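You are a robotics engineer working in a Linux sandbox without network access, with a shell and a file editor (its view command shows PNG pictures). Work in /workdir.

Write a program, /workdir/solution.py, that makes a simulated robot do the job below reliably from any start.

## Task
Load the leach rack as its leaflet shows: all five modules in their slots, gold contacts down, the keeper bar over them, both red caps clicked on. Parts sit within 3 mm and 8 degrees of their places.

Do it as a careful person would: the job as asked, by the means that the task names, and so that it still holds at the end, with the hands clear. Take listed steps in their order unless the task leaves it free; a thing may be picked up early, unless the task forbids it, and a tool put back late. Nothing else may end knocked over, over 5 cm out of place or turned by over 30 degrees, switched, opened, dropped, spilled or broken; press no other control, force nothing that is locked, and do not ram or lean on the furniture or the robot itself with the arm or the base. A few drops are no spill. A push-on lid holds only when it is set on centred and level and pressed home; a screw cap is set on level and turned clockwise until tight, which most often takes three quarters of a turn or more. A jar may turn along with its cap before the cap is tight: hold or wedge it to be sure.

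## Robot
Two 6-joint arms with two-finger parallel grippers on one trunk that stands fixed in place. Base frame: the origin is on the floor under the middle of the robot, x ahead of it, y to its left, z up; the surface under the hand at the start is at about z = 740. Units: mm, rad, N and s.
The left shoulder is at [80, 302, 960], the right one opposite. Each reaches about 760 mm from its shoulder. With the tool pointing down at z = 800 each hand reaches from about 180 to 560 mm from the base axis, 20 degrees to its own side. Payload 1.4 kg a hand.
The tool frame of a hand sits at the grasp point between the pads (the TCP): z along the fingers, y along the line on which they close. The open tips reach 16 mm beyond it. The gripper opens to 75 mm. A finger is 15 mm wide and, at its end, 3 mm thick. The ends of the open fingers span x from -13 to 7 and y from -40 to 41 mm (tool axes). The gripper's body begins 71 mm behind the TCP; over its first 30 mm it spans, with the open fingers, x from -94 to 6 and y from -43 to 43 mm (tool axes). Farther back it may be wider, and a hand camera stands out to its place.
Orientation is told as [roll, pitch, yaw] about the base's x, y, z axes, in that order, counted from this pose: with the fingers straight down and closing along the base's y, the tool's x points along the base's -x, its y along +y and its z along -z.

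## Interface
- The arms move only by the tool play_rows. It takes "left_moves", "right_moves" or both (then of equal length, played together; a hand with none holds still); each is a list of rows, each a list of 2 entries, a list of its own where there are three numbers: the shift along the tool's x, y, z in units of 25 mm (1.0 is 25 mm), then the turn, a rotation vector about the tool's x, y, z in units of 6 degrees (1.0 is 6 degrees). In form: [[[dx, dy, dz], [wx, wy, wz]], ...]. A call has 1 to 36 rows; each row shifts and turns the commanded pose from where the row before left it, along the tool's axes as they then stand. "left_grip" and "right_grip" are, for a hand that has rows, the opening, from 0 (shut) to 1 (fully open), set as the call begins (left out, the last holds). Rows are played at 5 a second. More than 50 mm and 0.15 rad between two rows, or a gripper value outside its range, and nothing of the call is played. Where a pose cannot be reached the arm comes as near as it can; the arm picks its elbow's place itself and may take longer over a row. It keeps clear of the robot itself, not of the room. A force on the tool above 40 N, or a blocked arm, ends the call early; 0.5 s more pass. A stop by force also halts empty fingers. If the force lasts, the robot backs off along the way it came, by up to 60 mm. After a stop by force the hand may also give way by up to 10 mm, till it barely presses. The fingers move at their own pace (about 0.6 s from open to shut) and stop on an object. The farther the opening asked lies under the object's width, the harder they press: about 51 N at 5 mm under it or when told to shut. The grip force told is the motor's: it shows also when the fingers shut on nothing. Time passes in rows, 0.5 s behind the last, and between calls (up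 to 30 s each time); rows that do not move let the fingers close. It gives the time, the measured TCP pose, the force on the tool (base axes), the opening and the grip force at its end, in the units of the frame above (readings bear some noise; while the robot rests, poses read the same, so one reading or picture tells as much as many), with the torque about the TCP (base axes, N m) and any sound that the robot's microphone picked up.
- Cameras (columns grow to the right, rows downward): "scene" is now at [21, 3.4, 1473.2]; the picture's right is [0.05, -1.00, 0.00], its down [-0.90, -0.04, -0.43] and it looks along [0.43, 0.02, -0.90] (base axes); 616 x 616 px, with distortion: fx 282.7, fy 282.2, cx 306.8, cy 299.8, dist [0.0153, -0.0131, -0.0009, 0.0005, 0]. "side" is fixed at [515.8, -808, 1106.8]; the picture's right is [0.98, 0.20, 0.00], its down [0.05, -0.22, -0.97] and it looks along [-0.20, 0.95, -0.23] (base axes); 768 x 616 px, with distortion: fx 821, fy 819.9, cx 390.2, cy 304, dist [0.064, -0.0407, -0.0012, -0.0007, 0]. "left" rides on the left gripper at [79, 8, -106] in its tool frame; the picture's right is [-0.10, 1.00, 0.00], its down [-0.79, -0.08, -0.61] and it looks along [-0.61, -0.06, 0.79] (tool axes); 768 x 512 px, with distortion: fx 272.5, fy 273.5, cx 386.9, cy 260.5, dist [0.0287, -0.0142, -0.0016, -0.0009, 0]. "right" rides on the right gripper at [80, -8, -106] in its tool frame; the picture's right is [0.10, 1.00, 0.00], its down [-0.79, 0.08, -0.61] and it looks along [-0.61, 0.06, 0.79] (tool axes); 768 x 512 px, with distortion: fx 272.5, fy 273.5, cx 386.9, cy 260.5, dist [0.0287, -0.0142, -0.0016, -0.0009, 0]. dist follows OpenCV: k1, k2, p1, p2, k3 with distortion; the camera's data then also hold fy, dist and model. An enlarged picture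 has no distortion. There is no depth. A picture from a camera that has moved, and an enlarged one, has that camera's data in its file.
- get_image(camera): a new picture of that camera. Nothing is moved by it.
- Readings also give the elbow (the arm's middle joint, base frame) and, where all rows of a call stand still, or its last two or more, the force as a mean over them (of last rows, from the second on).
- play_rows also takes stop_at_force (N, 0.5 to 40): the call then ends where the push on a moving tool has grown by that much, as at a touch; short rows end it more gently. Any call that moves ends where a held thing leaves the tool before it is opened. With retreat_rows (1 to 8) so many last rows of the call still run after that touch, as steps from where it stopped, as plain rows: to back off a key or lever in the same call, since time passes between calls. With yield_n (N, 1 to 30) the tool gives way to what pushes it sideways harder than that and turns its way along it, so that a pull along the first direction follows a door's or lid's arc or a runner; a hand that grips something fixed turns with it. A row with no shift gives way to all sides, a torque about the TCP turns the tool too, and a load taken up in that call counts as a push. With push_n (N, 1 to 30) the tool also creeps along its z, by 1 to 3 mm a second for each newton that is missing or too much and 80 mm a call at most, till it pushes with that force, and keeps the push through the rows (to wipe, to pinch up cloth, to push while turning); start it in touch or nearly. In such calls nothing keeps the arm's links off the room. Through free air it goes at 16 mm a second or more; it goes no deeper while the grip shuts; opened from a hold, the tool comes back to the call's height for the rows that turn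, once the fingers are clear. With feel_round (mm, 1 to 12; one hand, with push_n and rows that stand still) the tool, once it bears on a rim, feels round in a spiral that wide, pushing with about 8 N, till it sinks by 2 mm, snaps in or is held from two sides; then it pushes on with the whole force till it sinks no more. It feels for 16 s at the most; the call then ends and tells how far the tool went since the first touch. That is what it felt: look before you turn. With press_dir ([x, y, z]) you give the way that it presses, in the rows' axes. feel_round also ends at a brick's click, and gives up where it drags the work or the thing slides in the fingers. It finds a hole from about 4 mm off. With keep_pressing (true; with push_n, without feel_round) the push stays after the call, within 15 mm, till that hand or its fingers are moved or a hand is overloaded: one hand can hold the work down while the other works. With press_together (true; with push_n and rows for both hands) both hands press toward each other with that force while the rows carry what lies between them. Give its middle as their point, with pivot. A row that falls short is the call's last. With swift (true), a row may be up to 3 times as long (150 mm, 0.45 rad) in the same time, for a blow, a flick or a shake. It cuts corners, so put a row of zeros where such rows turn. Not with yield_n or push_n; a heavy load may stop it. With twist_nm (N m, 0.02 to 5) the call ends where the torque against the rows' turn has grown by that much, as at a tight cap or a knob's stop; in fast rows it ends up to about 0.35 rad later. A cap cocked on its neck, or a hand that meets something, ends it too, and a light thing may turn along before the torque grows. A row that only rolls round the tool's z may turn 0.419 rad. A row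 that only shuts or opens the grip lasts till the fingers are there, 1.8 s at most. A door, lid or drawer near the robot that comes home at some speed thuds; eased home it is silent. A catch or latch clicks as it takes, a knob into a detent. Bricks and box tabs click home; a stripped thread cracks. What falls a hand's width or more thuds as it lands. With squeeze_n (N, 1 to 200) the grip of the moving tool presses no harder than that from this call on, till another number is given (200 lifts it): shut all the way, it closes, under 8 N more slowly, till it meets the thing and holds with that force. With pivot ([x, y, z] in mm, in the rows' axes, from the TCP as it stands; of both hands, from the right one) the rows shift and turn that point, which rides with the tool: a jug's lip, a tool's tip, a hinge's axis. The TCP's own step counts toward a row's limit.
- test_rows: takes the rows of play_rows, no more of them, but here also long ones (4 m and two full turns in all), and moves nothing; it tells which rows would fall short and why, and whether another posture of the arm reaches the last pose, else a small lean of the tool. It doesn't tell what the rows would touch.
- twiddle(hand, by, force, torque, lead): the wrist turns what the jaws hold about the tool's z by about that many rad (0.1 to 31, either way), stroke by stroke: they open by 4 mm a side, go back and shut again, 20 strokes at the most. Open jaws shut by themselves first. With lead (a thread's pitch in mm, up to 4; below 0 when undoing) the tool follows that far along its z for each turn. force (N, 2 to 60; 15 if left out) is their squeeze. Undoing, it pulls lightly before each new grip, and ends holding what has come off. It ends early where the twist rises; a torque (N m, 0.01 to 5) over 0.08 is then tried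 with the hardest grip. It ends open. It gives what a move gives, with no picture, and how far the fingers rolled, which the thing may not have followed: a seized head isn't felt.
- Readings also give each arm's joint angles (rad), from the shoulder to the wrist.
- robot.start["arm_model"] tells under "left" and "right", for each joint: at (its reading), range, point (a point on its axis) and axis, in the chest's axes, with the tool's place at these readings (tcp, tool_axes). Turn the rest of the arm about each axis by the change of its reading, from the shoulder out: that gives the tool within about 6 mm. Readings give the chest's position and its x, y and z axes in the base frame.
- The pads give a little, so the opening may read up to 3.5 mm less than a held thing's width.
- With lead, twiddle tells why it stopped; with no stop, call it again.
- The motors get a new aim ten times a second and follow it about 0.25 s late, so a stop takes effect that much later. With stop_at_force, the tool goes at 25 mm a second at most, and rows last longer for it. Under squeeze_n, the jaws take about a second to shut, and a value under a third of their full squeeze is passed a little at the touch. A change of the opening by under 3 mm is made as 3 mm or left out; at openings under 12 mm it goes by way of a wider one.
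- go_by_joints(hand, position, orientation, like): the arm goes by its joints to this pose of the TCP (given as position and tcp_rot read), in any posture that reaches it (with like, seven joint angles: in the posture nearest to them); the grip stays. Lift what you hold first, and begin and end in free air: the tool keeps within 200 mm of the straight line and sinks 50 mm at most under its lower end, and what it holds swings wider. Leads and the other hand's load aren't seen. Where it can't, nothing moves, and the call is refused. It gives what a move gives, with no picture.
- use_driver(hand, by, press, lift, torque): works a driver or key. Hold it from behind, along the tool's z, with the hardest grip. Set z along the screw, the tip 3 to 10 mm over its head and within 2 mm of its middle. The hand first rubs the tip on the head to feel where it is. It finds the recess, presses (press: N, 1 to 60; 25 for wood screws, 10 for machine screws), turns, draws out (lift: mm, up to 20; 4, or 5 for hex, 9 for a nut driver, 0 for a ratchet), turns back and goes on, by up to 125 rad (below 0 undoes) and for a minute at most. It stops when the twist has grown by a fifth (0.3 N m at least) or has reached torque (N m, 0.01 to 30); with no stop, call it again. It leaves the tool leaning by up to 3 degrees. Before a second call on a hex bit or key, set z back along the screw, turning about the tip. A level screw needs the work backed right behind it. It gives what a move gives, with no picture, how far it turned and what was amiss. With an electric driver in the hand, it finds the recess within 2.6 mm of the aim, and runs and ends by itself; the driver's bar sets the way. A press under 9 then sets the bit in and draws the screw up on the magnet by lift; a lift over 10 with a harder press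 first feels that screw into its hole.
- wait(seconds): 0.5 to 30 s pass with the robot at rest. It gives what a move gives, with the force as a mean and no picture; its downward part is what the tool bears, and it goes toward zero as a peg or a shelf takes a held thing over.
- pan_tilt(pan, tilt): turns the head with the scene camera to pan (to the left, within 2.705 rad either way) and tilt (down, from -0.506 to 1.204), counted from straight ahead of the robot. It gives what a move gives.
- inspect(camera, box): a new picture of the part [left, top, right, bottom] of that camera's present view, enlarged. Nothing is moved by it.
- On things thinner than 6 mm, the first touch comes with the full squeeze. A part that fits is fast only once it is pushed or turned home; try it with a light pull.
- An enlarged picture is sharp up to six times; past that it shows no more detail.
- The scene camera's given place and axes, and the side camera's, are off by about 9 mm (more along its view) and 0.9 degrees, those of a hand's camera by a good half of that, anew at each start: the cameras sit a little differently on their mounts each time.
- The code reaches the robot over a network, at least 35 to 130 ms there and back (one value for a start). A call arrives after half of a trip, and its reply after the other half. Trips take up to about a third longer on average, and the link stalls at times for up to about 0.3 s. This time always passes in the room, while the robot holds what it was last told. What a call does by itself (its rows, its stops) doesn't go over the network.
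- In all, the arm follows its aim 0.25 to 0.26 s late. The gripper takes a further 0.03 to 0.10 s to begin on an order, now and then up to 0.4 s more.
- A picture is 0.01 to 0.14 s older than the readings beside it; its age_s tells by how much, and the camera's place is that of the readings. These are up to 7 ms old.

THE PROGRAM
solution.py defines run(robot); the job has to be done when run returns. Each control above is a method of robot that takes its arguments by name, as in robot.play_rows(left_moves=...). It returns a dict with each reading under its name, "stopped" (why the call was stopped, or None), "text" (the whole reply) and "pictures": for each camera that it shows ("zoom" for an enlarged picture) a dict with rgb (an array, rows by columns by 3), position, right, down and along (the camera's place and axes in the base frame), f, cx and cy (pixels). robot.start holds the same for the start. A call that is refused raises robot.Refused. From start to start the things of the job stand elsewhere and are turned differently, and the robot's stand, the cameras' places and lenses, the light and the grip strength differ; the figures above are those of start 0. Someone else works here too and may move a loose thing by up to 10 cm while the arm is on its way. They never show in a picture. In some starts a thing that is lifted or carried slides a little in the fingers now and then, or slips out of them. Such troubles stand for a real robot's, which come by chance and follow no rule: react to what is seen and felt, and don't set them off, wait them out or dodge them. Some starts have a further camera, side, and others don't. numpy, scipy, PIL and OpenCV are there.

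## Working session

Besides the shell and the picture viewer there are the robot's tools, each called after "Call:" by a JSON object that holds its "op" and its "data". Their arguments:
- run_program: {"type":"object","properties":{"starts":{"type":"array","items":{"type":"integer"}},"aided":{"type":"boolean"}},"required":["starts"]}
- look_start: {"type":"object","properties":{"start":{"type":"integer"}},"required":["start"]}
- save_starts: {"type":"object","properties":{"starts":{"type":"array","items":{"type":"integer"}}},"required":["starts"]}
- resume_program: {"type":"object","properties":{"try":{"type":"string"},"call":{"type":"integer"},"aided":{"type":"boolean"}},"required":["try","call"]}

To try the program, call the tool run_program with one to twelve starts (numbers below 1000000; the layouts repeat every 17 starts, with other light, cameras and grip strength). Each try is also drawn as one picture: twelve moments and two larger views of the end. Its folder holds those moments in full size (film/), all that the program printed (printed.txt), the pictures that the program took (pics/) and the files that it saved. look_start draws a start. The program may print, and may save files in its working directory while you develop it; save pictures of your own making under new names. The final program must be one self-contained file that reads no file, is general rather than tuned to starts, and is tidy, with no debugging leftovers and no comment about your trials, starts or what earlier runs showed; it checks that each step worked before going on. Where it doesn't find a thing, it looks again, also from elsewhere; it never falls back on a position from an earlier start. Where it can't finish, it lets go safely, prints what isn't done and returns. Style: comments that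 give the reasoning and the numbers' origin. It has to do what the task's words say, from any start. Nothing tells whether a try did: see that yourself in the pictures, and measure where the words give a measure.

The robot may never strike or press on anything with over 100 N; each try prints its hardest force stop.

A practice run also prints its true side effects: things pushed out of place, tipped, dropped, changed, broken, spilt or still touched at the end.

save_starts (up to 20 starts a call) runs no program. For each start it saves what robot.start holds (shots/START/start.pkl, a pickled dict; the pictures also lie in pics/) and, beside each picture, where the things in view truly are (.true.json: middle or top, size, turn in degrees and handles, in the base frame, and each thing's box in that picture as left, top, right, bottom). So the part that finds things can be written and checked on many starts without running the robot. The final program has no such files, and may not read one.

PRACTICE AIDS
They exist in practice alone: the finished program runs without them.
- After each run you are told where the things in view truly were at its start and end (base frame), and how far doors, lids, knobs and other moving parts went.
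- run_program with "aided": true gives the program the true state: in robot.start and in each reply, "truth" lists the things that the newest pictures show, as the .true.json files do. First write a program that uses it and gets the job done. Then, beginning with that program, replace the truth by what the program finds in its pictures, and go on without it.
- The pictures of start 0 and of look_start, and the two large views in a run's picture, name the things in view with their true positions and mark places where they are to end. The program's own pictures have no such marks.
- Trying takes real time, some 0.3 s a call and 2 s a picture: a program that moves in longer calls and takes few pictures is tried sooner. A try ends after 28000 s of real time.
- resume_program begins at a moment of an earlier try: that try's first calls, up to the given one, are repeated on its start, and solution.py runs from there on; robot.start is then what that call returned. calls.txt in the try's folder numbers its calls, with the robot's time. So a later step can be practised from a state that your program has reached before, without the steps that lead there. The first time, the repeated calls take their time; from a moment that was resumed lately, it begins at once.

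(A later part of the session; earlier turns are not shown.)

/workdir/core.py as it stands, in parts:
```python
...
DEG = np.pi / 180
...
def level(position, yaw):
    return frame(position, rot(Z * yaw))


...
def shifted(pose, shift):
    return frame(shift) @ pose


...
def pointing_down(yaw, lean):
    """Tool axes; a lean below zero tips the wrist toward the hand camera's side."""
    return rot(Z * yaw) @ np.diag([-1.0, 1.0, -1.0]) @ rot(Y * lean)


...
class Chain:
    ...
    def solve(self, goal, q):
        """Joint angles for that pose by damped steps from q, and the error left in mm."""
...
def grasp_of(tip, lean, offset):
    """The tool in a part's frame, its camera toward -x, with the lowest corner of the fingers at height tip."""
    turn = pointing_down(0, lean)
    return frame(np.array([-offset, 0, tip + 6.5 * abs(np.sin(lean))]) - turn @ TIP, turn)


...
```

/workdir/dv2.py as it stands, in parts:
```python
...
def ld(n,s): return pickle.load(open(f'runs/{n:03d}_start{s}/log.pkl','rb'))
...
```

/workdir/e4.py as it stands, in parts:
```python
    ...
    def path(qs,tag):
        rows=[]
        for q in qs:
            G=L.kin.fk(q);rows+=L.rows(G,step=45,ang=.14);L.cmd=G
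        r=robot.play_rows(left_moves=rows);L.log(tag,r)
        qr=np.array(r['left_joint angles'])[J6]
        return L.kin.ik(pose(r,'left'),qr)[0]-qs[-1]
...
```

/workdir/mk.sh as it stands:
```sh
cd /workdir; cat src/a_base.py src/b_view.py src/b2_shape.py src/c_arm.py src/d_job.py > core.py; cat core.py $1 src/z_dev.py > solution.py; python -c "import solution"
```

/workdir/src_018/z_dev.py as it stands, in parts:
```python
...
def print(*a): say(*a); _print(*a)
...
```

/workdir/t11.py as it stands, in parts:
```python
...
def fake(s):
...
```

Call:
{"op": "run_program", "data": {"starts": [1,18,3,14]}}

```text
start 1: the program ran to its end; ended at 559 s after 334 calls; force stops 0; side effects: none; picture: runs/021_start1/film.png
truly, at the start (base frame, mm): scrap module middle [490.0, 55.0, 764.0], turned 0.0 degrees; laptop scrap module middle [530.0, -210.0, 763.0], turned 0.0 degrees; scrap module middle [490.0, 100.0, 764.0], turned 0.0 degrees; laptop scrap module middle [530.0, -255.0, 763.0], turned 0.0 degrees; scrap module middle [490.0, 145.0, 764.0], turned 0.0 degrees; keeper bar middle [343.0, -215.0, 760.0], turned 23.0 degrees; post cap middle [643.0, -287.0, 748.0], turned -87.0 degrees; post cap middle [445.0, -289.0, 756.0], turned -164.0 degrees; rack kit board middle [490.0, -80.0, 749.0], turned -90.0 degrees; leach rack middle [520.0, -80.0, 776.0], turned -90.0 degrees; blue scrub top middle [520.0, 385.0, 758.0], its own corners (two of the hem, then the upper outer ends) [[437.0, 581.0, 742.0], [304.0, 230.0, 741.0], [613.0, 164.0, 741.0], [581.0, 663.0, 747.0]], the middle of its top edge [635.0, 385.0, 752.0], 38% lying open; folded scrub top middle [509.0, -524.0, 769.0], turned -89.0 degrees; folded scrub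 top middle [526.0, -519.0, 749.0], turned -91.0 degrees
truly, at the end (base frame, mm): scrap module middle [565.0, -80.0, 771.0], turned 90.0 degrees; laptop scrap module middle [498.0, -79.0, 771.0], turned 90.0 degrees; scrap module middle [521.0, -79.0, 771.0], turned 90.0 degrees; laptop scrap module middle [543.0, -80.0, 771.0], turned 90.0 degrees; scrap module middle [477.0, -80.0, 771.0], turned -90.0 degrees; keeper bar middle [520.0, -80.0, 801.0], turned -90.0 degrees; post cap middle [711.0, -326.0, 748.0], turned 23.0 degrees; post cap middle [588.0, -79.0, 804.0], turned -59.0 degrees; folded scrub top middle [509.0, -524.0, 769.0], turned -89.0 degrees; blue scrub top middle [520.0, 385.0, 758.0], its own corners (two of the hem, then the upper outer ends) [[437.0, 581.0, 742.0], [304.0, 230.0, 741.0], [611.0, 163.0, 740.0], [581.0, 663.0, 747.0]], the middle of its top edge [635.0, 385.0, 752.0], 38% lying open; folded scrub top middle [526.0, -519.0, 749.0], turned -91.0 degrees
TROUBLE 269 the cap is not where it was
TROUBLE 274 no cap is within reach
TROUBLE 278 no cap is within reach
TROUBLE 282 no cap is within reach
TROUBLE 286 no cap is within reach
TROUBLE 290 no cap is within reach
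TROUBLE 294 no cap is within reach
TROUBLE 298 no cap is within reach
TROUBLE 302 no cap is within reach
TROUBLE 306 no cap is within reach
TROUBLE 310 no cap is within reach
TROUBLE 314 no cap is within reach
TROUBLE 318 no cap is within reach
TROUBLE 322 no cap is within reach
TROUBLE 326 no cap is within reach
TROUBLE 330 no cap is within reach
TROUBLE 334 no cap is within reach
Not finished: no cap is within reach. Not in place: 1 x cap

start 18: the program ran to its end; ended at 1185 s after 816 calls; force stops 1, the hardest at 40 N; side effects: none; picture: runs/021_start18/film.png
truly, at the start (base frame, mm): scrap module middle [490.0, 55.0, 764.0], turned 0.0 degrees; laptop scrap module middle [530.0, -210.0, 763.0], turned 0.0 degrees; scrap module middle [490.0, 100.0, 764.0], turned 0.0 degrees; laptop scrap module middle [530.0, -255.0, 763.0], turned 0.0 degrees; scrap module middle [490.0, 145.0, 764.0], turned 0.0 degrees; keeper bar middle [343.0, -215.0, 760.0], turned 23.0 degrees; post cap middle [643.0, -287.0, 748.0], turned -87.0 degrees; post cap middle [445.0, -289.0, 756.0], turned -164.0 degrees; folded scrub top middle [509.0, -524.0, 769.0], turned -89.0 degrees; folded scrub top middle [526.0, -519.0, 749.0], turned -91.0 degrees; rack kit board middle [490.0, -80.0, 749.0], turned -90.0 degrees; leach rack middle [520.0, -80.0, 776.0], turned -90.0 degrees; blue scrub top middle [520.0, 385.0, 758.0], its own corners (two of the hem, then the upper outer ends) [[437.0, 581.0, 742.0], [304.0, 230.0, 741.0], [613.0, 164.0, 741.0], [581.0, 663.0, 747.0]], the middle of its top edge [635.0, 385.0, 752.0], 38% lying open
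truly, at the end (base frame, mm): scrap module middle [566.0, -81.0, 772.0], turned 90.0 degrees; laptop scrap module middle [544.0, -80.0, 772.0], turned 90.0 degrees; scrap module middle [522.0, -79.0, 772.0], turned 90.0 degrees; laptop scrap module middle [500.0, -80.0, 772.0], turned 90.0 degrees; scrap module middle [478.0, -80.0, 772.0], turned -90.0 degrees; keeper bar middle [521.0, -80.0, 802.0], turned 90.0 degrees; post cap middle [454.0, -80.0, 804.0], turned -85.0 degrees; post cap middle [590.0, -80.0, 804.0], turned -62.0 degrees; folded scrub top middle [509.0, -524.0, 769.0], turned -89.0 degrees; folded scrub top middle [526.0, -519.0, 749.0], turned -91.0 degrees; blue scrub top middle [521.0, 385.0, 758.0], its own corners (two of the hem, then the upper outer ends) [[437.0, 581.0, 742.0], [304.0, 230.0, 741.0], [613.0, 163.0, 740.0], [581.0, 663.0, 747.0]], the middle of its top edge [635.0, 385.0, 752.0], 38% lying open
TROUBLE 691 the cap does not go into its place
TROUBLE 750 the cap is not where it was
  [stopped] 777 play_rows stopped in row 17 (right hand): the force on the tool passed its limit at 40 N (the readings are from after the stop); the commanded pose is now the measured one
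TROUBLE 780 the right arm was stopped: stopped in row 17 (right hand): the force on the tool passed its limit at 40 N (the readings are from after the stop); the commanded pose is now the measured one
The rack is loaded: five modules, the keeper bar and both caps.

start 3: the program ran to its end; ended at 714 s after 365 calls; force stops 0; side effects: none; picture: runs/021_start3/film.png
truly, at the start (base frame, mm): scrap module middle [540.0, 155.0, 764.0], turned 0.0 degrees; laptop scrap module middle [580.0, -110.0, 763.0], turned 0.0 degrees; scrap module middle [540.0, 200.0, 764.0], turned 0.0 degrees; laptop scrap module middle [580.0, -155.0, 763.0], turned 0.0 degrees; scrap module middle [540.0, 245.0, 764.0], turned 0.0 degrees; keeper bar middle [462.0, -157.0, 762.0], turned -50.0 degrees; post cap middle [424.0, -73.0, 756.0], turned 140.0 degrees; post cap middle [669.0, -88.0, 756.0], turned -89.0 degrees; folded scrub top middle [559.0, -424.0, 769.0], turned -89.0 degrees; folded scrub top middle [576.0, -419.0, 749.0], turned -91.0 degrees; rack kit board middle [540.0, 20.0, 749.0], turned -90.0 degrees; blue scrub top middle [570.0, 485.0, 758.0], its own corners (two of the hem, then the upper outer ends) [[487.0, 681.0, 742.0], [354.0, 330.0, 741.0], [662.0, 264.0, 741.0], [631.0, 763.0, 747.0]], the middle of its top edge [685.0, 486.0, 752.0], 38% lying open; leach rack middle [570.0, 20.0, 776.0], turned -90.0 degrees
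truly, at the end (base frame, mm): scrap module middle [578.0, 20.0, 771.0], turned -91.0 degrees; laptop scrap module middle [556.0, 21.0, 771.0], turned 90.0 degrees; scrap module middle [490.0, 22.0, 771.0], turned -91.0 degrees; laptop scrap module middle [512.0, 22.0, 771.0], turned 89.0 degrees; scrap module middle [534.0, 21.0, 771.0], turned -91.0 degrees; keeper bar middle [534.0, 21.0, 801.0], turned -91.0 degrees; post cap middle [603.0, 42.0, 764.0], turned 148.0 degrees; post cap middle [602.0, 21.0, 805.0], turned -72.0 degrees; folded scrub top middle [559.0, -424.0, 769.0], turned -89.0 degrees; blue scrub top middle [570.0, 485.0, 758.0], its own corners (two of the hem, then the upper outer ends) [[487.0, 681.0, 742.0], [354.0, 330.0, 741.0], [662.0, 263.0, 740.0], [631.0, 763.0, 747.0]], the middle of its top edge [685.0, 486.0, 752.0], 38% lying open; folded scrub top middle [576.0, -419.0, 749.0], turned -91.0 degrees
  [stopped] 260 play_rows stopped in row 2 (left hand): the arm was blocked; the commanded pose is now the measured one
TROUBLE 263 the left arm was stopped: stopped in row 2 (left hand): the arm was blocked; the commanded pose is now the measured one
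  [stopped] 295 play_rows stopped in row 2 (right hand): the arm was blocked; the commanded pose is now the measured one
TROUBLE 298 the right arm was stopped: stopped in row 2 (right hand): the arm was blocked; the commanded pose is now the measured one
TROUBLE 305 no cap is within reach
TROUBLE 309 no cap is within reach
TROUBLE 313 no cap is within reach
TROUBLE 317 no cap is within reach
TROUBLE 321 no cap is within reach
TROUBLE 325 no cap is within reach
TROUBLE 329 no cap is within reach
TROUBLE 333 no cap is within reach
TROUBLE 337 no cap is within reach
TROUBLE 341 no cap is within reach
TROUBLE 345 no cap is within reach
TROUBLE 349 no cap is within reach
TROUBLE 353 no cap is within reach
TROUBLE 357 no cap is within reach
TROUBLE 361 no cap is within reach
TROUBLE 365 no cap is within reach
Not finished: no cap is within reach. Not in place: 2 x cap

start 14: the program ran to its end; ended at 392 s after 223 calls; force stops 0; side effects: none; picture: runs/021_start14/film.png
truly, at the start (base frame, mm): scrap module middle [440.0, 5.0, 764.0], turned 0.0 degrees; laptop scrap module middle [480.0, -260.0, 763.0], turned 0.0 degrees; scrap module middle [440.0, 50.0, 764.0], turned 0.0 degrees; laptop scrap module middle [480.0, -305.0, 763.0], turned 0.0 degrees; scrap module middle [440.0, 95.0, 764.0], turned 0.0 degrees; keeper bar middle [470.0, -362.0, 762.0], turned -90.0 degrees; post cap middle [329.0, 43.0, 757.0], turned -137.0 degrees; post cap middle [551.0, -309.0, 756.0], turned -28.0 degrees; rack kit board middle [440.0, -130.0, 749.0], turned -90.0 degrees; leach rack middle [470.0, -130.0, 776.0], turned -90.0 degrees; blue scrub top middle [470.0, 335.0, 758.0], its own corners (two of the hem, then the upper outer ends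) [[387.0, 531.0, 742.0], [254.0, 180.0, 741.0], [563.0, 114.0, 741.0], [531.0, 613.0, 747.0]], the middle of its top edge [585.0, 336.0, 752.0], 38% lying open; leach rack leaflet middle [696.0, -132.0, 873.0], turned -91.0 degrees
truly, at the end (base frame, mm): scrap module middle [515.0, -131.0, 771.0], turned 90.0 degrees; laptop scrap module middle [448.0, -130.0, 771.0], turned 90.0 degrees; scrap module middle [471.0, -130.0, 771.0], turned 90.0 degrees; laptop scrap module middle [492.0, -131.0, 771.0], turned 90.0 degrees; scrap module middle [426.0, -129.0, 771.0], turned 90.0 degrees; keeper bar middle [471.0, -130.0, 801.0], turned -90.0 degrees; post cap middle [538.0, -130.0, 804.0], turned 129.0 degrees; post cap middle [402.0, -130.0, 804.0], turned 1.0 degrees; folded scrub top middle [459.0, -574.0, 769.0], turned -89.0 degrees; blue scrub top middle [470.0, 335.0, 758.0], its own corners (two of the hem, then the upper outer ends) [[387.0, 531.0, 742.0], [254.0, 180.0, 741.0], [562.0, 114.0, 740.0], [531.0, 613.0, 747.0]], the middle of its top edge [585.0, 336.0, 752.0], 38% lying open; folded scrub top middle [476.0, -569.0, 749.0], turned -91.0 degrees; rack kit board middle [440.0, -130.0, 749.0], turned -90.0 degrees; leach rack middle [470.0, -130.0, 776.0], turned -90.0 degrees
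TROUBLE 83 the long module is not where it was
The rack is loaded: five modules, the keeper bar and both caps.
```

```bash
cd /workdir && sed -n '/^keeper/,$p' runs/021_start1/said.txt | grep -v "measure\|hover" | head -42 | cut -c1-150; echo ======; sed -n '/^keeper/,$p' runs/021_start3/said.txt | sed -n '/^cap/,$p' | head -60 | cut -c1-150
```

```text
keeper bar right 1.44 [ 347. -219.  740.] lean 22 [-5.3  0.  29. ] 38 yaws 111 0 2
   take 215 60 [-3.4 -8.2 59.1 2.5 1.8 -0.7] [0.96 0.96] [3.7 4.0 1.1 -2.3 -1.5 0.5]
   take 217 0 [0.8 2.4 -1.7 -0.2 -0.4 -0.0] [0.99 0.94 0.81] [3.1 3.9 2.5 -2.1 -1.2 0.4]
   take 219 0 [0.5 0.5 1.0 -0.4 -0.1 -0.3] [0.98 0.92 0.8 ] [3.2 4.1 2.2 -1.2 -1.0 0.6]
  down [0.9 -0.7 -0.4 0.4 -0.2 -0.0] [-0.4, 0.0, 1.4]
  check 243 keeper bar 1.5 [0.85]
cap right 2.14 [ 442. -292.  747.] lean 32 [-7.8  0.  21.9] 36 yaws -74 30 12
     attitude [1.] [1.]
     hole 164 164
   take 245 60 [-1.0 0.8 58.0 -0.1 0.1 -0.2] [1. 1.] [1.1 -0.8 0.1 0.1 0.0 0.3]
     attitude [1.   0.97] [0.8  0.71]
     hole 164 164
   take 247 0 [-0.9 0.4 3.9 0.1 0.4 0.2] [0.98 1.   0.98] [3.5 -0.8 -2.1 0.1 -0.0 -0.2]
     attitude [1.   0.98] [0.86 0.74]
     hole 163 164
   take 249 0 [2.0 0.8 0.3 0.5 0.1 -0.2] [0.97 1.   0.98] [3.0 -0.9 -1.6 -0.1 -0.0 -0.1]
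  down [-0.3 -0.4 1.4 -0.0 -0.5 0.2] [-1.2, 0.5, 2.1]
  [260 heard: snap]
  press 7 [1.8, 1.2, 8.5] 1
  check 265 cap -0.1 [1.]
cap right 2.13 [ 639. -293.  739.] lean 32 [-7.8  0.  21.9] 36 yaws 2 -30 12
     attitude [0.95] [0.97]
     hole 173 169
   take 267 60 [2.7 1.0 63.4 -0.5 -0.2 -0.5] [0.95 0.95] [-1.1 -1.0 -0.3 0.5 0.0 0.1]
     attitude [0.95 0.  ] [0.97 0.  ]
     hole 173 170
   take 269 0 [0.7 -1.8 2.4 0.1 -0.2 0.2] [0.   0.95 0.  ] [-1.1 -1.0 -0.3 0.4 0.0 0.1]
TROUBLE 269 the cap is not where it was
  check 271 cap 0.0 [0.]
     attitude [0.] [0.87]
     attitude [0.45] [0.59]
     hole 49 52
survey 2 [('cap', array([633., -93., 739.]))]
TROUBLE 274 no cap is within reach
  check 275 cap 0.0 [0.]
     attitude [0.] [0.86]
     attitude [0.45] [0.62]
     hole 139 118
survey 2 [('cap', array([633., -93., 739.]))]
TROUBLE 278 no cap is within reach
  check 279 cap 0.0 [0.]
     attitude [0.] [0.93]
======
cap left 3.19 [428. -70. 749.] lean 42 [-10.    0.   25.7] 36 yaws -3 -30 12
     attitude [1.] [0.77]
     hole 120 122
   take 234 60 [-0.5 2.7 58.2 0.3 0.2 -0.3] [1. 1.] [0.8 -1.9 0.5 -0.0 -0.0 0.2]
     attitude [1.   0.95] [0.73 0.7 ]
     hole 120 122
   take 236 0 [1.3 0.4 -1.6 -0.3 -0.1 -0.3] [0.95 1.   0.94] [-0.1 -1.9 1.2 0.2 -0.0 0.4]
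     attitude [1.   0.59] [0.89 0.42]
     hole 120 122
   take 238 0 [0.0 0.2 0.2 0.1 0.2 0.0] [0.97 1.   0.59] [-0.1 -1.9 1.1 0.1 -0.0 0.2]
     slid 2.5
   measure 242 [0.84 1.  ] [-0.5 -0.5 0.7 -0.1 0.0 0.1] [0.81 0.  ] [10.0 0.1 -5.3 -0.0 19.7 0.0]
  hover [10.4  0.2 -7.  10.4  0.2 -7. ]
   measure 245 [1. 1.] [-0.3 -0.8 -0.1 -0.0 0.0 0.2] [0.79 0.  ] [-0.0 -0.0 -0.4 0.0 -0.5 -0.0]
  hover [-0.3  1.2  0.2 -0.3  1.2  0.2]
     slid 2.5
   measure 248 [1. 1.] [-0.5 -0.6 -0.1 -0.0 0.0 0.2] [0.96 0.25] [-7.7 0.2 1.9 -0.0 -15.3 -0.0]
  hover [-6.8 -0.1  2.6 -6.8 -0.1  2.6]
     slid 2.5
   measure 251 [0.89 0.99] [-0.1 -0.6 0.2 -0.1 -0.0 0.3] [0.91 0.  ] [19.8 0.0 -8.0 0.0 10.3 -0.0]
  hover [20.6  0.3 -7.  20.6  0.3 -7. ]
   measure 254 [1. 1.] [-0.4 -0.6 -0.1 -0.0 0.0 0.2] [0.93 0.  ] [-0.1 0.0 -0.6 0.0 0.4 -0.0]
  hover [ 0.3  0.3 -1.5  0.3  0.3 -1.5]
   measure 257 [1. 1.] [-0.5 -0.9 0.1 -0.1 0.1 0.2] [0.74 0.  ] [-0.1 -0.1 -0.2 0.0 0.2 -0.0]
  down [0.2 1.1 -2.5 0.3 0.4 0.1] [0.7, -0.7, 2.2]
  press 7 [2.6, -0.6, 8.4] 0
  press 10 [-1.1, 0.1, 11.1] 0
  [stopped] 260 play_rows stopped in row 2 (left hand): the arm was blocked; the commanded pose is now the measured one
TROUBLE 263 the left arm was stopped: stopped in row 2 (left hand): the arm was blocked; the commanded pose is now the measured one
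  check 267 cap 0.0 [0.]
     attitude [1.] [1.]
     hole 185 183
     attitude [0.81] [1.]
     hole 23 46
     attitude [1.] [1.]
     hole 186 183
survey 2 [('cap', array([674., -84., 749.])), ('cap', array([602.,  46., 756.]))]
cap right 4.14 [674. -84. 749.] lean 42 [-10.    0.   25.7] 36 yaws 26 30 12
     attitude [1.] [0.87]
     hole 136 135
   take 272 60 [2.5 1.3 60.1 -0.2 -0.4 -0.4] [1. 1.] [-0.6 -0.1 -0.4 0.0 0.0 0.4]
     attitude [1.   0.59] [0.77 0.63]
     hole 136 136
   take 274 0 [-1.8 0.3 -0.3 0.3 0.2 0.3] [0.83 1.   0.62] [0.6 -0.0 -1.2 -0.0 -0.0 0.2]
   measure 278 [1. 1.] [-0.0 0.7 0.5 0.1 -0.1 -0.0] [0.73 0.  ] [0.0 0.0 0.1 -0.0 -0.3 -0.0]
  hover [-0.7 -0.6 -2.3 -0.7 -0.6 -2.3]
   measure 281 [0.92 1.  ] [-0.2 0.7 0.4 0.0 -0.1 -0.0] [0.68 0.  ] [-0.1 0.0 -0.2 -0.0 -0.2 -0.0]
  hover [-0.2  1.3  1.2 -0.2  1.3  1.2]
     slid 1
   measure 284 [0.9 1. ] [-0.3 1.1 0.5 0.0 -0.0 -0.0] [0.92 0.  ] [9.5 0.2 -4.2 -0.0 8.4 0.0]
  hover [10.2  0.2 -3.5 10.2  0.2 -3.5]
     slid 1
   measure 287 [1. 1.] [-0.3 1.3 -0.0 0.0 0.0 -0.0] [1. 0.] [-5.3 0.1 0.6 -0.0 7.7 0.0]
  hover [-5.  -1.1 -1.2 -5.  -1.1 -1.2]
   measure 290 [1. 1.] [-0.3 1.4 -0.0 0.0 0.0 -0.1] [1. 0.] [-0.1 0.1 0.2 -0.0 -0.4 0.0]
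  hover [-0.8  0.  -0.2 -0.8  0.  -0.2]
     slid 1
   measure 293 [1. 1.] [-0.2 1.4 -0.3 0.2 0.0 -0.1] [0.95 0.  ] [2.6 0.3 1.8 -0.0 -9.2 -0.0]
  down [4.9 0.1 3.9 -0.1 -10.3 -0.2] [-0.8, -0.4, 3.3]
  press 7 [-1.8, -1.0, 7.1] 0
```

```bash
cd /workdir && cat > e_mv.py <<'E'

def run(robot):
    st = robot.start
    print([(t['name'], t.get('centre')) for t in st.get('truth', []) if 'cap' in t['name']], st.keys() if 0 else '')
    R = Rotation.from_euler("xyz", START["right_tcp_rot"]).as_matrix() @ pointing_down(0, 0)
    for k in range(8):
        r = robot.play_rows(right_moves=[[list(R.T @ np.array([0, 0, -8.]) / 25), [0, 0, 0]]])
        p = robot.get_image(camera='right')
        print(r['right_position'], r['right_grip_width'], [t.get('centre') for t in p.get('truth', []) if 'cap' in t['name']])
E
python - <<'E'
import sys;sys.path.insert(0,'/workdir')
from t11 import *
D=ld(21,1);r=D['calls'][265][2];print(r['right_position'],r['right_tcp_rot'],r['right_grip_width'])
open('e_mv.py','a').write('START=dict(right_tcp_rot=%s)\n'%r['right_tcp_rot'])
job=fake(1);arm=job.arms[1]
for lean in (-32,-42,-50,-55):
  o=[]
  for x in range(640,790,4):
    g=level([x,-326,740.3],0)@grasp_of(3.5,lean*DEG,0)
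    q,e=arm.chain.solve(g,arm.chain.zero);q2,e2=arm.chain.solve(shifted(g,Z*45),arm.chain.zero)
    o.append((x,e,q[2],e2,q2[2],q[3]))
  o=np.array(o);print(lean,'max x at goal',o[o[:,1]<.1,0].max(),'raised',o[o[:,3]<.1,0].max(),'margin.25',o[o[:,4]>.45,0].max(initial=0),'wrist',o[o[:,1]<.1,5][-1].round(2))
print(arm.chain.low,arm.chain.high,arm.chain.points.round())
E
sh mk.sh e_mv.py
```

```text
[635.9, -288.2, 829.1] [0.01, -0.583, 0.037] 35.9
-32 max x at goal 692.0 raised 688.0 margin.25 772.0 wrist 0.77
-42 max x at goal 732.0 raised 728.0 margin.25 788.0 wrist 0.53
-50 max x at goal 760.0 raised 760.0 margin.25 784.0 wrist 0.33
-55 max x at goal 776.0 raised 776.0 margin.25 776.0 wrist 0.21
[-2.583 -1.536  0.2   -1.536  0.035 -2.059] [3.019 2.059 3.054 1.536 3.107 2.059] [[  60. -300.  919.]
 [  79. -294.  960.]
 [ 155. -267. 1212.]
 [ 393. -184. 1206.]
 [ 431. -170. 1132.]
 [ 394. -183. 1097.]]
```

Call:
{"op": "resume_program", "data": {"try": "021_start1", "call": 267, "aided": true}}

```text
start 1: the program ran to its end; ended at 448 s after 16 calls; force stops 0; side effects: none; picture: runs/022_start1/film.png
truly, at the start (base frame, mm): scrap module middle [490.0, 55.0, 764.0], turned 0.0 degrees; laptop scrap module middle [530.0, -210.0, 763.0], turned 0.0 degrees; scrap module middle [490.0, 100.0, 764.0], turned 0.0 degrees; laptop scrap module middle [530.0, -255.0, 763.0], turned 0.0 degrees; scrap module middle [490.0, 145.0, 764.0], turned 0.0 degrees; keeper bar middle [343.0, -215.0, 760.0], turned 23.0 degrees; post cap middle [643.0, -287.0, 748.0], turned -87.0 degrees; post cap middle [445.0, -289.0, 756.0], turned -164.0 degrees; rack kit board middle [490.0, -80.0, 749.0], turned -90.0 degrees; leach rack middle [520.0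, -80.0, 776.0], turned -90.0 degrees; blue scrub top middle [520.0, 385.0, 758.0], its own corners (two of the hem, then the upper outer ends) [[437.0, 581.0, 742.0], [304.0, 230.0, 741.0], [613.0, 164.0, 741.0], [581.0, 663.0, 747.0]], the middle of its top edge [635.0, 385.0, 752.0], 38% lying open; folded scrub top middle [509.0, -524.0, 769.0], turned -89.0 degrees; folded scrub top middle [526.0, -519.0, 749.0], turned -91.0 degrees
truly, at the end (base frame, mm): scrap module middle [565.0, -80.0, 771.0], turned 90.0 degrees; laptop scrap module middle [498.0, -79.0, 771.0], turned 90.0 degrees; scrap module middle [521.0, -79.0, 771.0], turned 90.0 degrees; laptop scrap module middle [543.0, -80.0, 771.0], turned 90.0 degrees; scrap module middle [477.0, -80.0, 771.0], turned -90.0 degrees; keeper bar middle [520.0, -80.0, 801.0], turned -90.0 degrees; post cap middle [711.0, -326.0, 748.0], turned 23.0 degrees; post cap middle [588.0, -79.0, 804.0], turned -59.0 degrees; leach rack middle [520.0, -79.0, 776.0], turned -90.0 degrees; rack kit board middle [490.0, -80.0, 749.0], turned -90.0 degrees; folded scrub top middle [526.0, -519.0, 749.0], turned -91.0 degrees; folded scrub top middle [509.0, -524.0, 769.0], turned -89.0 degrees; leach rack leaflet middle [790.0, -56.0, 873.0], turned -103.0 degrees; blue scrub top middle [520.0, 385.0, 758.0], its own corners (two of the hem, then the upper outer ends) [[437.0, 581.0, 742.0], [304.0, 230.0, 741.0], [611.0, 163.0, 740.0], [581.0, 663.0, 747.0]], the middle of its top edge [635.0, 385.0, 752.0], 38% lying open
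[('post cap', [643.0, -287.0, 748.0]), ('post cap', [588.0, -79.0, 804.0])] 
[635.6, -288.9, 820.3] 35.9 [[643.0, -287.0, 748.0], [588.0, -79.0, 804.0]]
[635.1, -289.0, 811.7] 35.9 [[669.0, -305.0, 748.0], [588.0, -79.0, 804.0]]
[635.4, -288.7, 803.8] 35.9 [[711.0, -326.0, 748.0], [588.0, -79.0, 804.0]]
[636.0, -288.8, 795.3] 35.9 [[711.0, -326.0, 748.0], [588.0, -79.0, 804.0]]
[636.7, -288.1, 787.9] 35.9 [[711.0, -326.0, 748.0], [588.0, -79.0, 804.0]]
[635.1, -288.2, 778.4] 35.9 [[711.0, -326.0, 748.0], [588.0, -79.0, 804.0]]
[634.9, -288.6, 771.4] 35.9 [[711.0, -326.0, 748.0], [588.0, -79.0, 804.0]]
[635.0, -288.8, 764.6] 35.9 [[711.0, -326.0, 748.0], [588.0, -79.0, 804.0]]
```

```bash
cd /workdir; ls; wc -l src/*; cat mk.sh; cat src/a_base.py
```

```text
a1.py
a2.py
a3.py
a4.py
a5.py
a6.py
a7.py
a8.py
core.py
dv.py
dv2.py
e1.py
e2.py
e3.py
e4.py
e5.py
e6.py
e7.py
e8.py
e9.py
e_mv.py
e_nudge.py
e_scrub.py
explib.py
fing.pkl
id.npy
idp.npy
kin.py
lay.py
mk.sh
mont.py
o.txt
o1.txt
o2.txt
pics
reach.py
runs
sf.py
shots
solution.py
src
src_018
st.py
start0
t1.py
t10.py
t11.py
t12.py
t13.py
t14.py
t15.py
t16.py
t17.py
t18.py
t2.py
t3.py
t4.py
t5.py
t6.py
t7.py
t8.py
t9.py
v
   77 src/a_base.py
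  276 src/b2_shape.py
  141 src/b_view.py
  247 src/c_arm.py
  680 src/d_job.py
   42 src/z_dev.py
 1463 total
cd /workdir; cat src/a_base.py src/b_view.py src/b2_shape.py src/c_arm.py src/d_job.py > core.py; cat core.py $1 src/z_dev.py > solution.py; python -c "import solution"
import collections
import contextlib
import functools
import itertools
import re

import cv2
import numpy as np
from scipy.optimize import least_squares
from scipy.spatial import ConvexHull
from scipy.spatial.transform import Rotation

DEG = np.pi / 180
X, Y, Z = np.eye(3)


class Trouble(Exception):
    """A step that cannot be finished; the text says what is amiss."""


# ---------------------------------------------------------------- poses (4 x 4, mm)

def rot(vector):
    return cv2.Rodrigues(np.asarray(vector, float))[0]


def rotvec(matrix):
    return Rotation.from_matrix(matrix).as_rotvec()


def frame(position=(0, 0, 0), rotation=None):
    pose = np.eye(4)
    pose[:3, 3] = position
    if rotation is not None:
        pose[:3, :3] = rotation
    return pose


def level(position, yaw):
    return frame(position, rot(Z * yaw))


def inverse(pose):
    return frame(-pose[:3, :3].T @ pose[:3, 3], pose[:3, :3].T)


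def apply(pose, points):
    return np.asarray(points, float) @ pose[:3, :3].T + pose[:3, 3]


def shifted(pose, shift):
    return frame(shift) @ pose


def nudged(pose, step):
    """The pose after a shift step[:3] and a turn step[3:] in its own axes."""
    return pose @ frame(step[:3], rot(step[3:]))


def gap(a, b):
    """The step that takes pose a to pose b."""
    step = inverse(a) @ b
    return np.r_[step[:3, 3], rotvec(step[:3, :3])]


def yaw_of(pose):
    return np.arctan2(pose[1, 0], pose[0, 0])


def unit(vectors):
    return vectors / np.linalg.norm(vectors, axis=-1, keepdims=True)


def pointing_down(yaw, lean):
    """Tool axes; a lean below zero tips the wrist toward the hand camera's side."""
    return rot(Z * yaw) @ np.diag([-1.0, 1.0, -1.0]) @ rot(Y * lean)
```

```bash
cd /workdir; cat src/b_view.py
```

```text
# ---------------------------------------------------------------- pictures

def given_pose(picture):
    axes = np.array([picture["right"], picture["down"], picture["along"]]).T
    return frame(picture["position"], Rotation.from_matrix(axes).as_matrix())


class View:
    """A picture with its lens, the best known pose of its camera, and the hand that is in the way."""

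    def __init__(self, picture, pose, hiding=()):
        self.hiding = list(hiding)
        self.rgb = picture["rgb"].astype(np.float32)
        self.size = np.array(self.rgb.shape[1::-1])
        self.focal = np.array([picture["f"], picture.get("fy", picture["f"])], float)
        self.centre = np.array([picture["cx"], picture["cy"]], float)
        self.dist = np.array(picture.get("dist", np.zeros(5)), float)
        self.pose = pose
        self.tints = {}

    def tinted(self, tint):
        if tint not in self.tints:
            self.tints[tint] = tint(cv2.GaussianBlur(self.rgb, (0, 0), 0.8)).astype(np.float32)
        return self.tints[tint]

    @property
    def eye(self):
        return self.pose[:3, 3]

    def pixels(self, points, pose=None):
        pose = self.pose if pose is None else pose
        local = (np.asarray(points, float) - pose[:3, 3]) @ pose[:3, :3]
        depth = np.maximum(local[..., 2], 1.0)
        x, y = local[..., 0] / depth, local[..., 1] / depth
        k1, k2, p1, p2, k3 = self.dist
        r = np.minimum(x * x + y * y, 3.5)      # the lens model holds only inside the picture
        radial = 1 + r * (k1 + r * (k2 + r * k3))
        bent = np.stack([x * radial + 2 * p1 * x * y + p2 * (r + 2 * x * x),
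                         y * radial + 2 * p2 * x * y + p1 * (r + 2 * y * y)], -1)
        return bent * self.focal + self.centre

    def on_plane(self, pixels, z):
        """Where the rays through these pixels reach height z."""
        lens = np.array([[self.focal[0], 0, self.centre[0]], [0, self.focal[1], self.centre[1]], [0, 0, 1]])
        flat = cv2.undistortPoints(np.asarray(pixels, float).reshape(-1, 1, 2), lens, self.dist)[:, 0]
        rays = np.c_[flat, np.ones(len(flat))] @ self.pose[:3, :3].T
        return self.eye + rays * ((z - self.eye[2]) / np.minimum(rays[:, 2], -1e-3))[:, None]

    def inside(self, pixels, margin=2):
        return np.all((pixels > margin) & (pixels < self.size - 1 - margin), axis=-1)

    def scale(self, points):
        """Pixels to a millimetre at these points."""
        return self.focal[0] / np.maximum((np.asarray(points) - self.eye) @ self.pose[:3, 2], 1.0)

    def normals(self, points, directions, pose=None):
        """Pixels of points on edges, and the edges' normals in the picture."""
        pixels = self.pixels(points, pose)
        along = unit(self.pixels(points + 0.1 * directions, pose) - pixels + 1e-12)
        return pixels, np.c_[along[:, 1], -along[:, 0]]


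def sample(image, pixels):
    flat = pixels.reshape(-1, 2).astype(np.float32)
    padded = np.vstack([flat, np.zeros((1000 - len(flat) % 1000, 2), np.float32)])     # remap wants a grid
    values = cv2.remap(image, padded.reshape(-1, 1000, 2), None, cv2.INTER_LINEAR,
                       borderMode=cv2.BORDER_REPLICATE)
    return values.reshape((-1,) + image.shape[2:])[:len(flat)].reshape(pixels.shape[:-1] + image.shape[2:])


def steepest_rise(image, pixels, normals, reach):
    """Along each normal, the place where the image rises most, and by how much in a pixel."""
    steps = np.arange(-reach - 0.5, reach + 0.51, 0.5)
    profile = sample(image, pixels[:, None] + normals[:, None] * steps[:, None])
    rise = profile[:, 2:] - profile[:, :-2]
    best = np.clip(rise.argmax(1), 1, rise.shape[1] - 2)
    before, peak, after = (rise[np.arange(len(rise)), best + k] for k in (-1, 0, 1))
    between = np.clip(0.5 * (before - after) / np.minimum(before - 2 * peak + after, -1e-6), -1, 1)
    return pixels + normals * (steps[1:-1][best] + 0.5 * between)[:, None], peak


# ---------------------------------------------------------------- hand camera against its fingers

# The hand cameras as designed (tool frame); the true mounts differ by some millimetres.
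MOUNTS = {"left": frame([79.66, 7.98, -106.26], rot([-0.4968, -0.5475, 1.60134])),
          "right": frame([79.47, -7.68, -106.93], rot([-0.53363, -0.4838, 1.41516]))}

# Edges of the fingers that the hand camera sees, measured in its pictures: both ends as
# (x, distance from the pad's face, z), the finger that has the edge (0 both, 1 the plain one,
# 2 the one with the toothed rail), the side on which the background lies, and the sample count.
FINGER_EDGES = [((7.0, 2.84, 14.03), (7.06, 6.57, -7.21), 0, 1, 8),
                ((7.27, 7.13, -12.03), (7.32, 20.02, -42.99), 0, 1, 14),
                ((1.07, 0.24, 15.53), (-5.1, 0.15, 14.71), 0, -1, 3),
                ((-7.96, -0.12, 10.96), (-35.25, 1.25, -19.78), 0, -1, 12),
                ((3.01, 24.68, -62.82), (-24.01, 24.38, -62.97), 1, 1, 10),
                ((5.96, 24.19, -57.98), (5.75, 24.36, -66.98), 2, 1, 4),
                ((1.98, 25.31, -69.63), (-15.04, 25.3, -69.62), 2, 1, 6),
                ((7.89, -27.0, -64.73), (7.74, -17.0, -64.63), 2, 1, 5),
                ((6.39, 0.62, 15.26), (4.39, 0.02, 15.26), 0, -1, 1)]
FULL_OPENING = 75.0


def find_mount(side, views):
    """The hand camera's pose in the tool frame, from the outline of the open fingers."""
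    points, directions = [], []
    for (start, end, owner, sense, count), finger in itertools.product(FINGER_EDGES, (-1, 1)):
        if owner in (0, 1 if (finger < 0) == (side == "left") else 2):
            line = np.linspace(start, end, 2 * count + 1)[1::2]
            points.append((line + Y * FULL_OPENING / 2) * [1, finger, 1])
            directions += [unit(np.subtract(end, start) * [1, finger, 1]) * sense * finger] * count
    points, directions = np.vstack(points), np.array(directions)

    # Over several pictures the background averages out, while the dark fingers stay.
    view = views[0]
    mean = np.mean([each.rgb for each in views], axis=0)
    grey = cv2.cvtColor(mean, cv2.COLOR_RGB2GRAY)
    soft = cv2.GaussianBlur(np.log(grey + 15), (0, 0), 2.5)
    slope = np.dstack([cv2.Sobel(soft, -1, 1, 0), cv2.Sobel(soft, -1, 0, 1)]) / 8
    shifts = np.array(list(itertools.product(np.arange(-18, 18.1, 1.5), repeat=3)))
    normals = view.normals(points, directions, MOUNTS[side])[1]
    tried = view.pixels(points - shifts[:, None], MOUNTS[side])
    score = np.clip((sample(slope, tried) * normals).sum(-1), -0.02, 0.05).mean(1)
    score -= 0.03 * sample(np.log(grey + 15) + mean.std(-1) / 8, tried - 4 * normals).mean(1)

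    def mount(x):
        return frame(MOUNTS[side][:3, 3] + x[:3], rot(x[3:]) @ MOUNTS[side][:3, :3])

    x = np.r_[shifts[score.argmax()], 0, 0, 0]
    grey = cv2.GaussianBlur(grey, (0, 0), 0.7)
    for reach in (8, 6, 4, 2.5):
        pixels, normals = view.normals(points, directions, mount(x))
        edges, rise = steepest_rise(grey, pixels, normals, reach)

        def misfit(x):
            across = ((view.pixels(points, mount(x)) - edges) * normals).sum(1)
            return np.r_[across[rise > 4] / (reach / 8), x[:3] / 6, x[3:] / 0.005]

        x = least_squares(misfit, x, loss="cauchy").x
    return mount(x)
```

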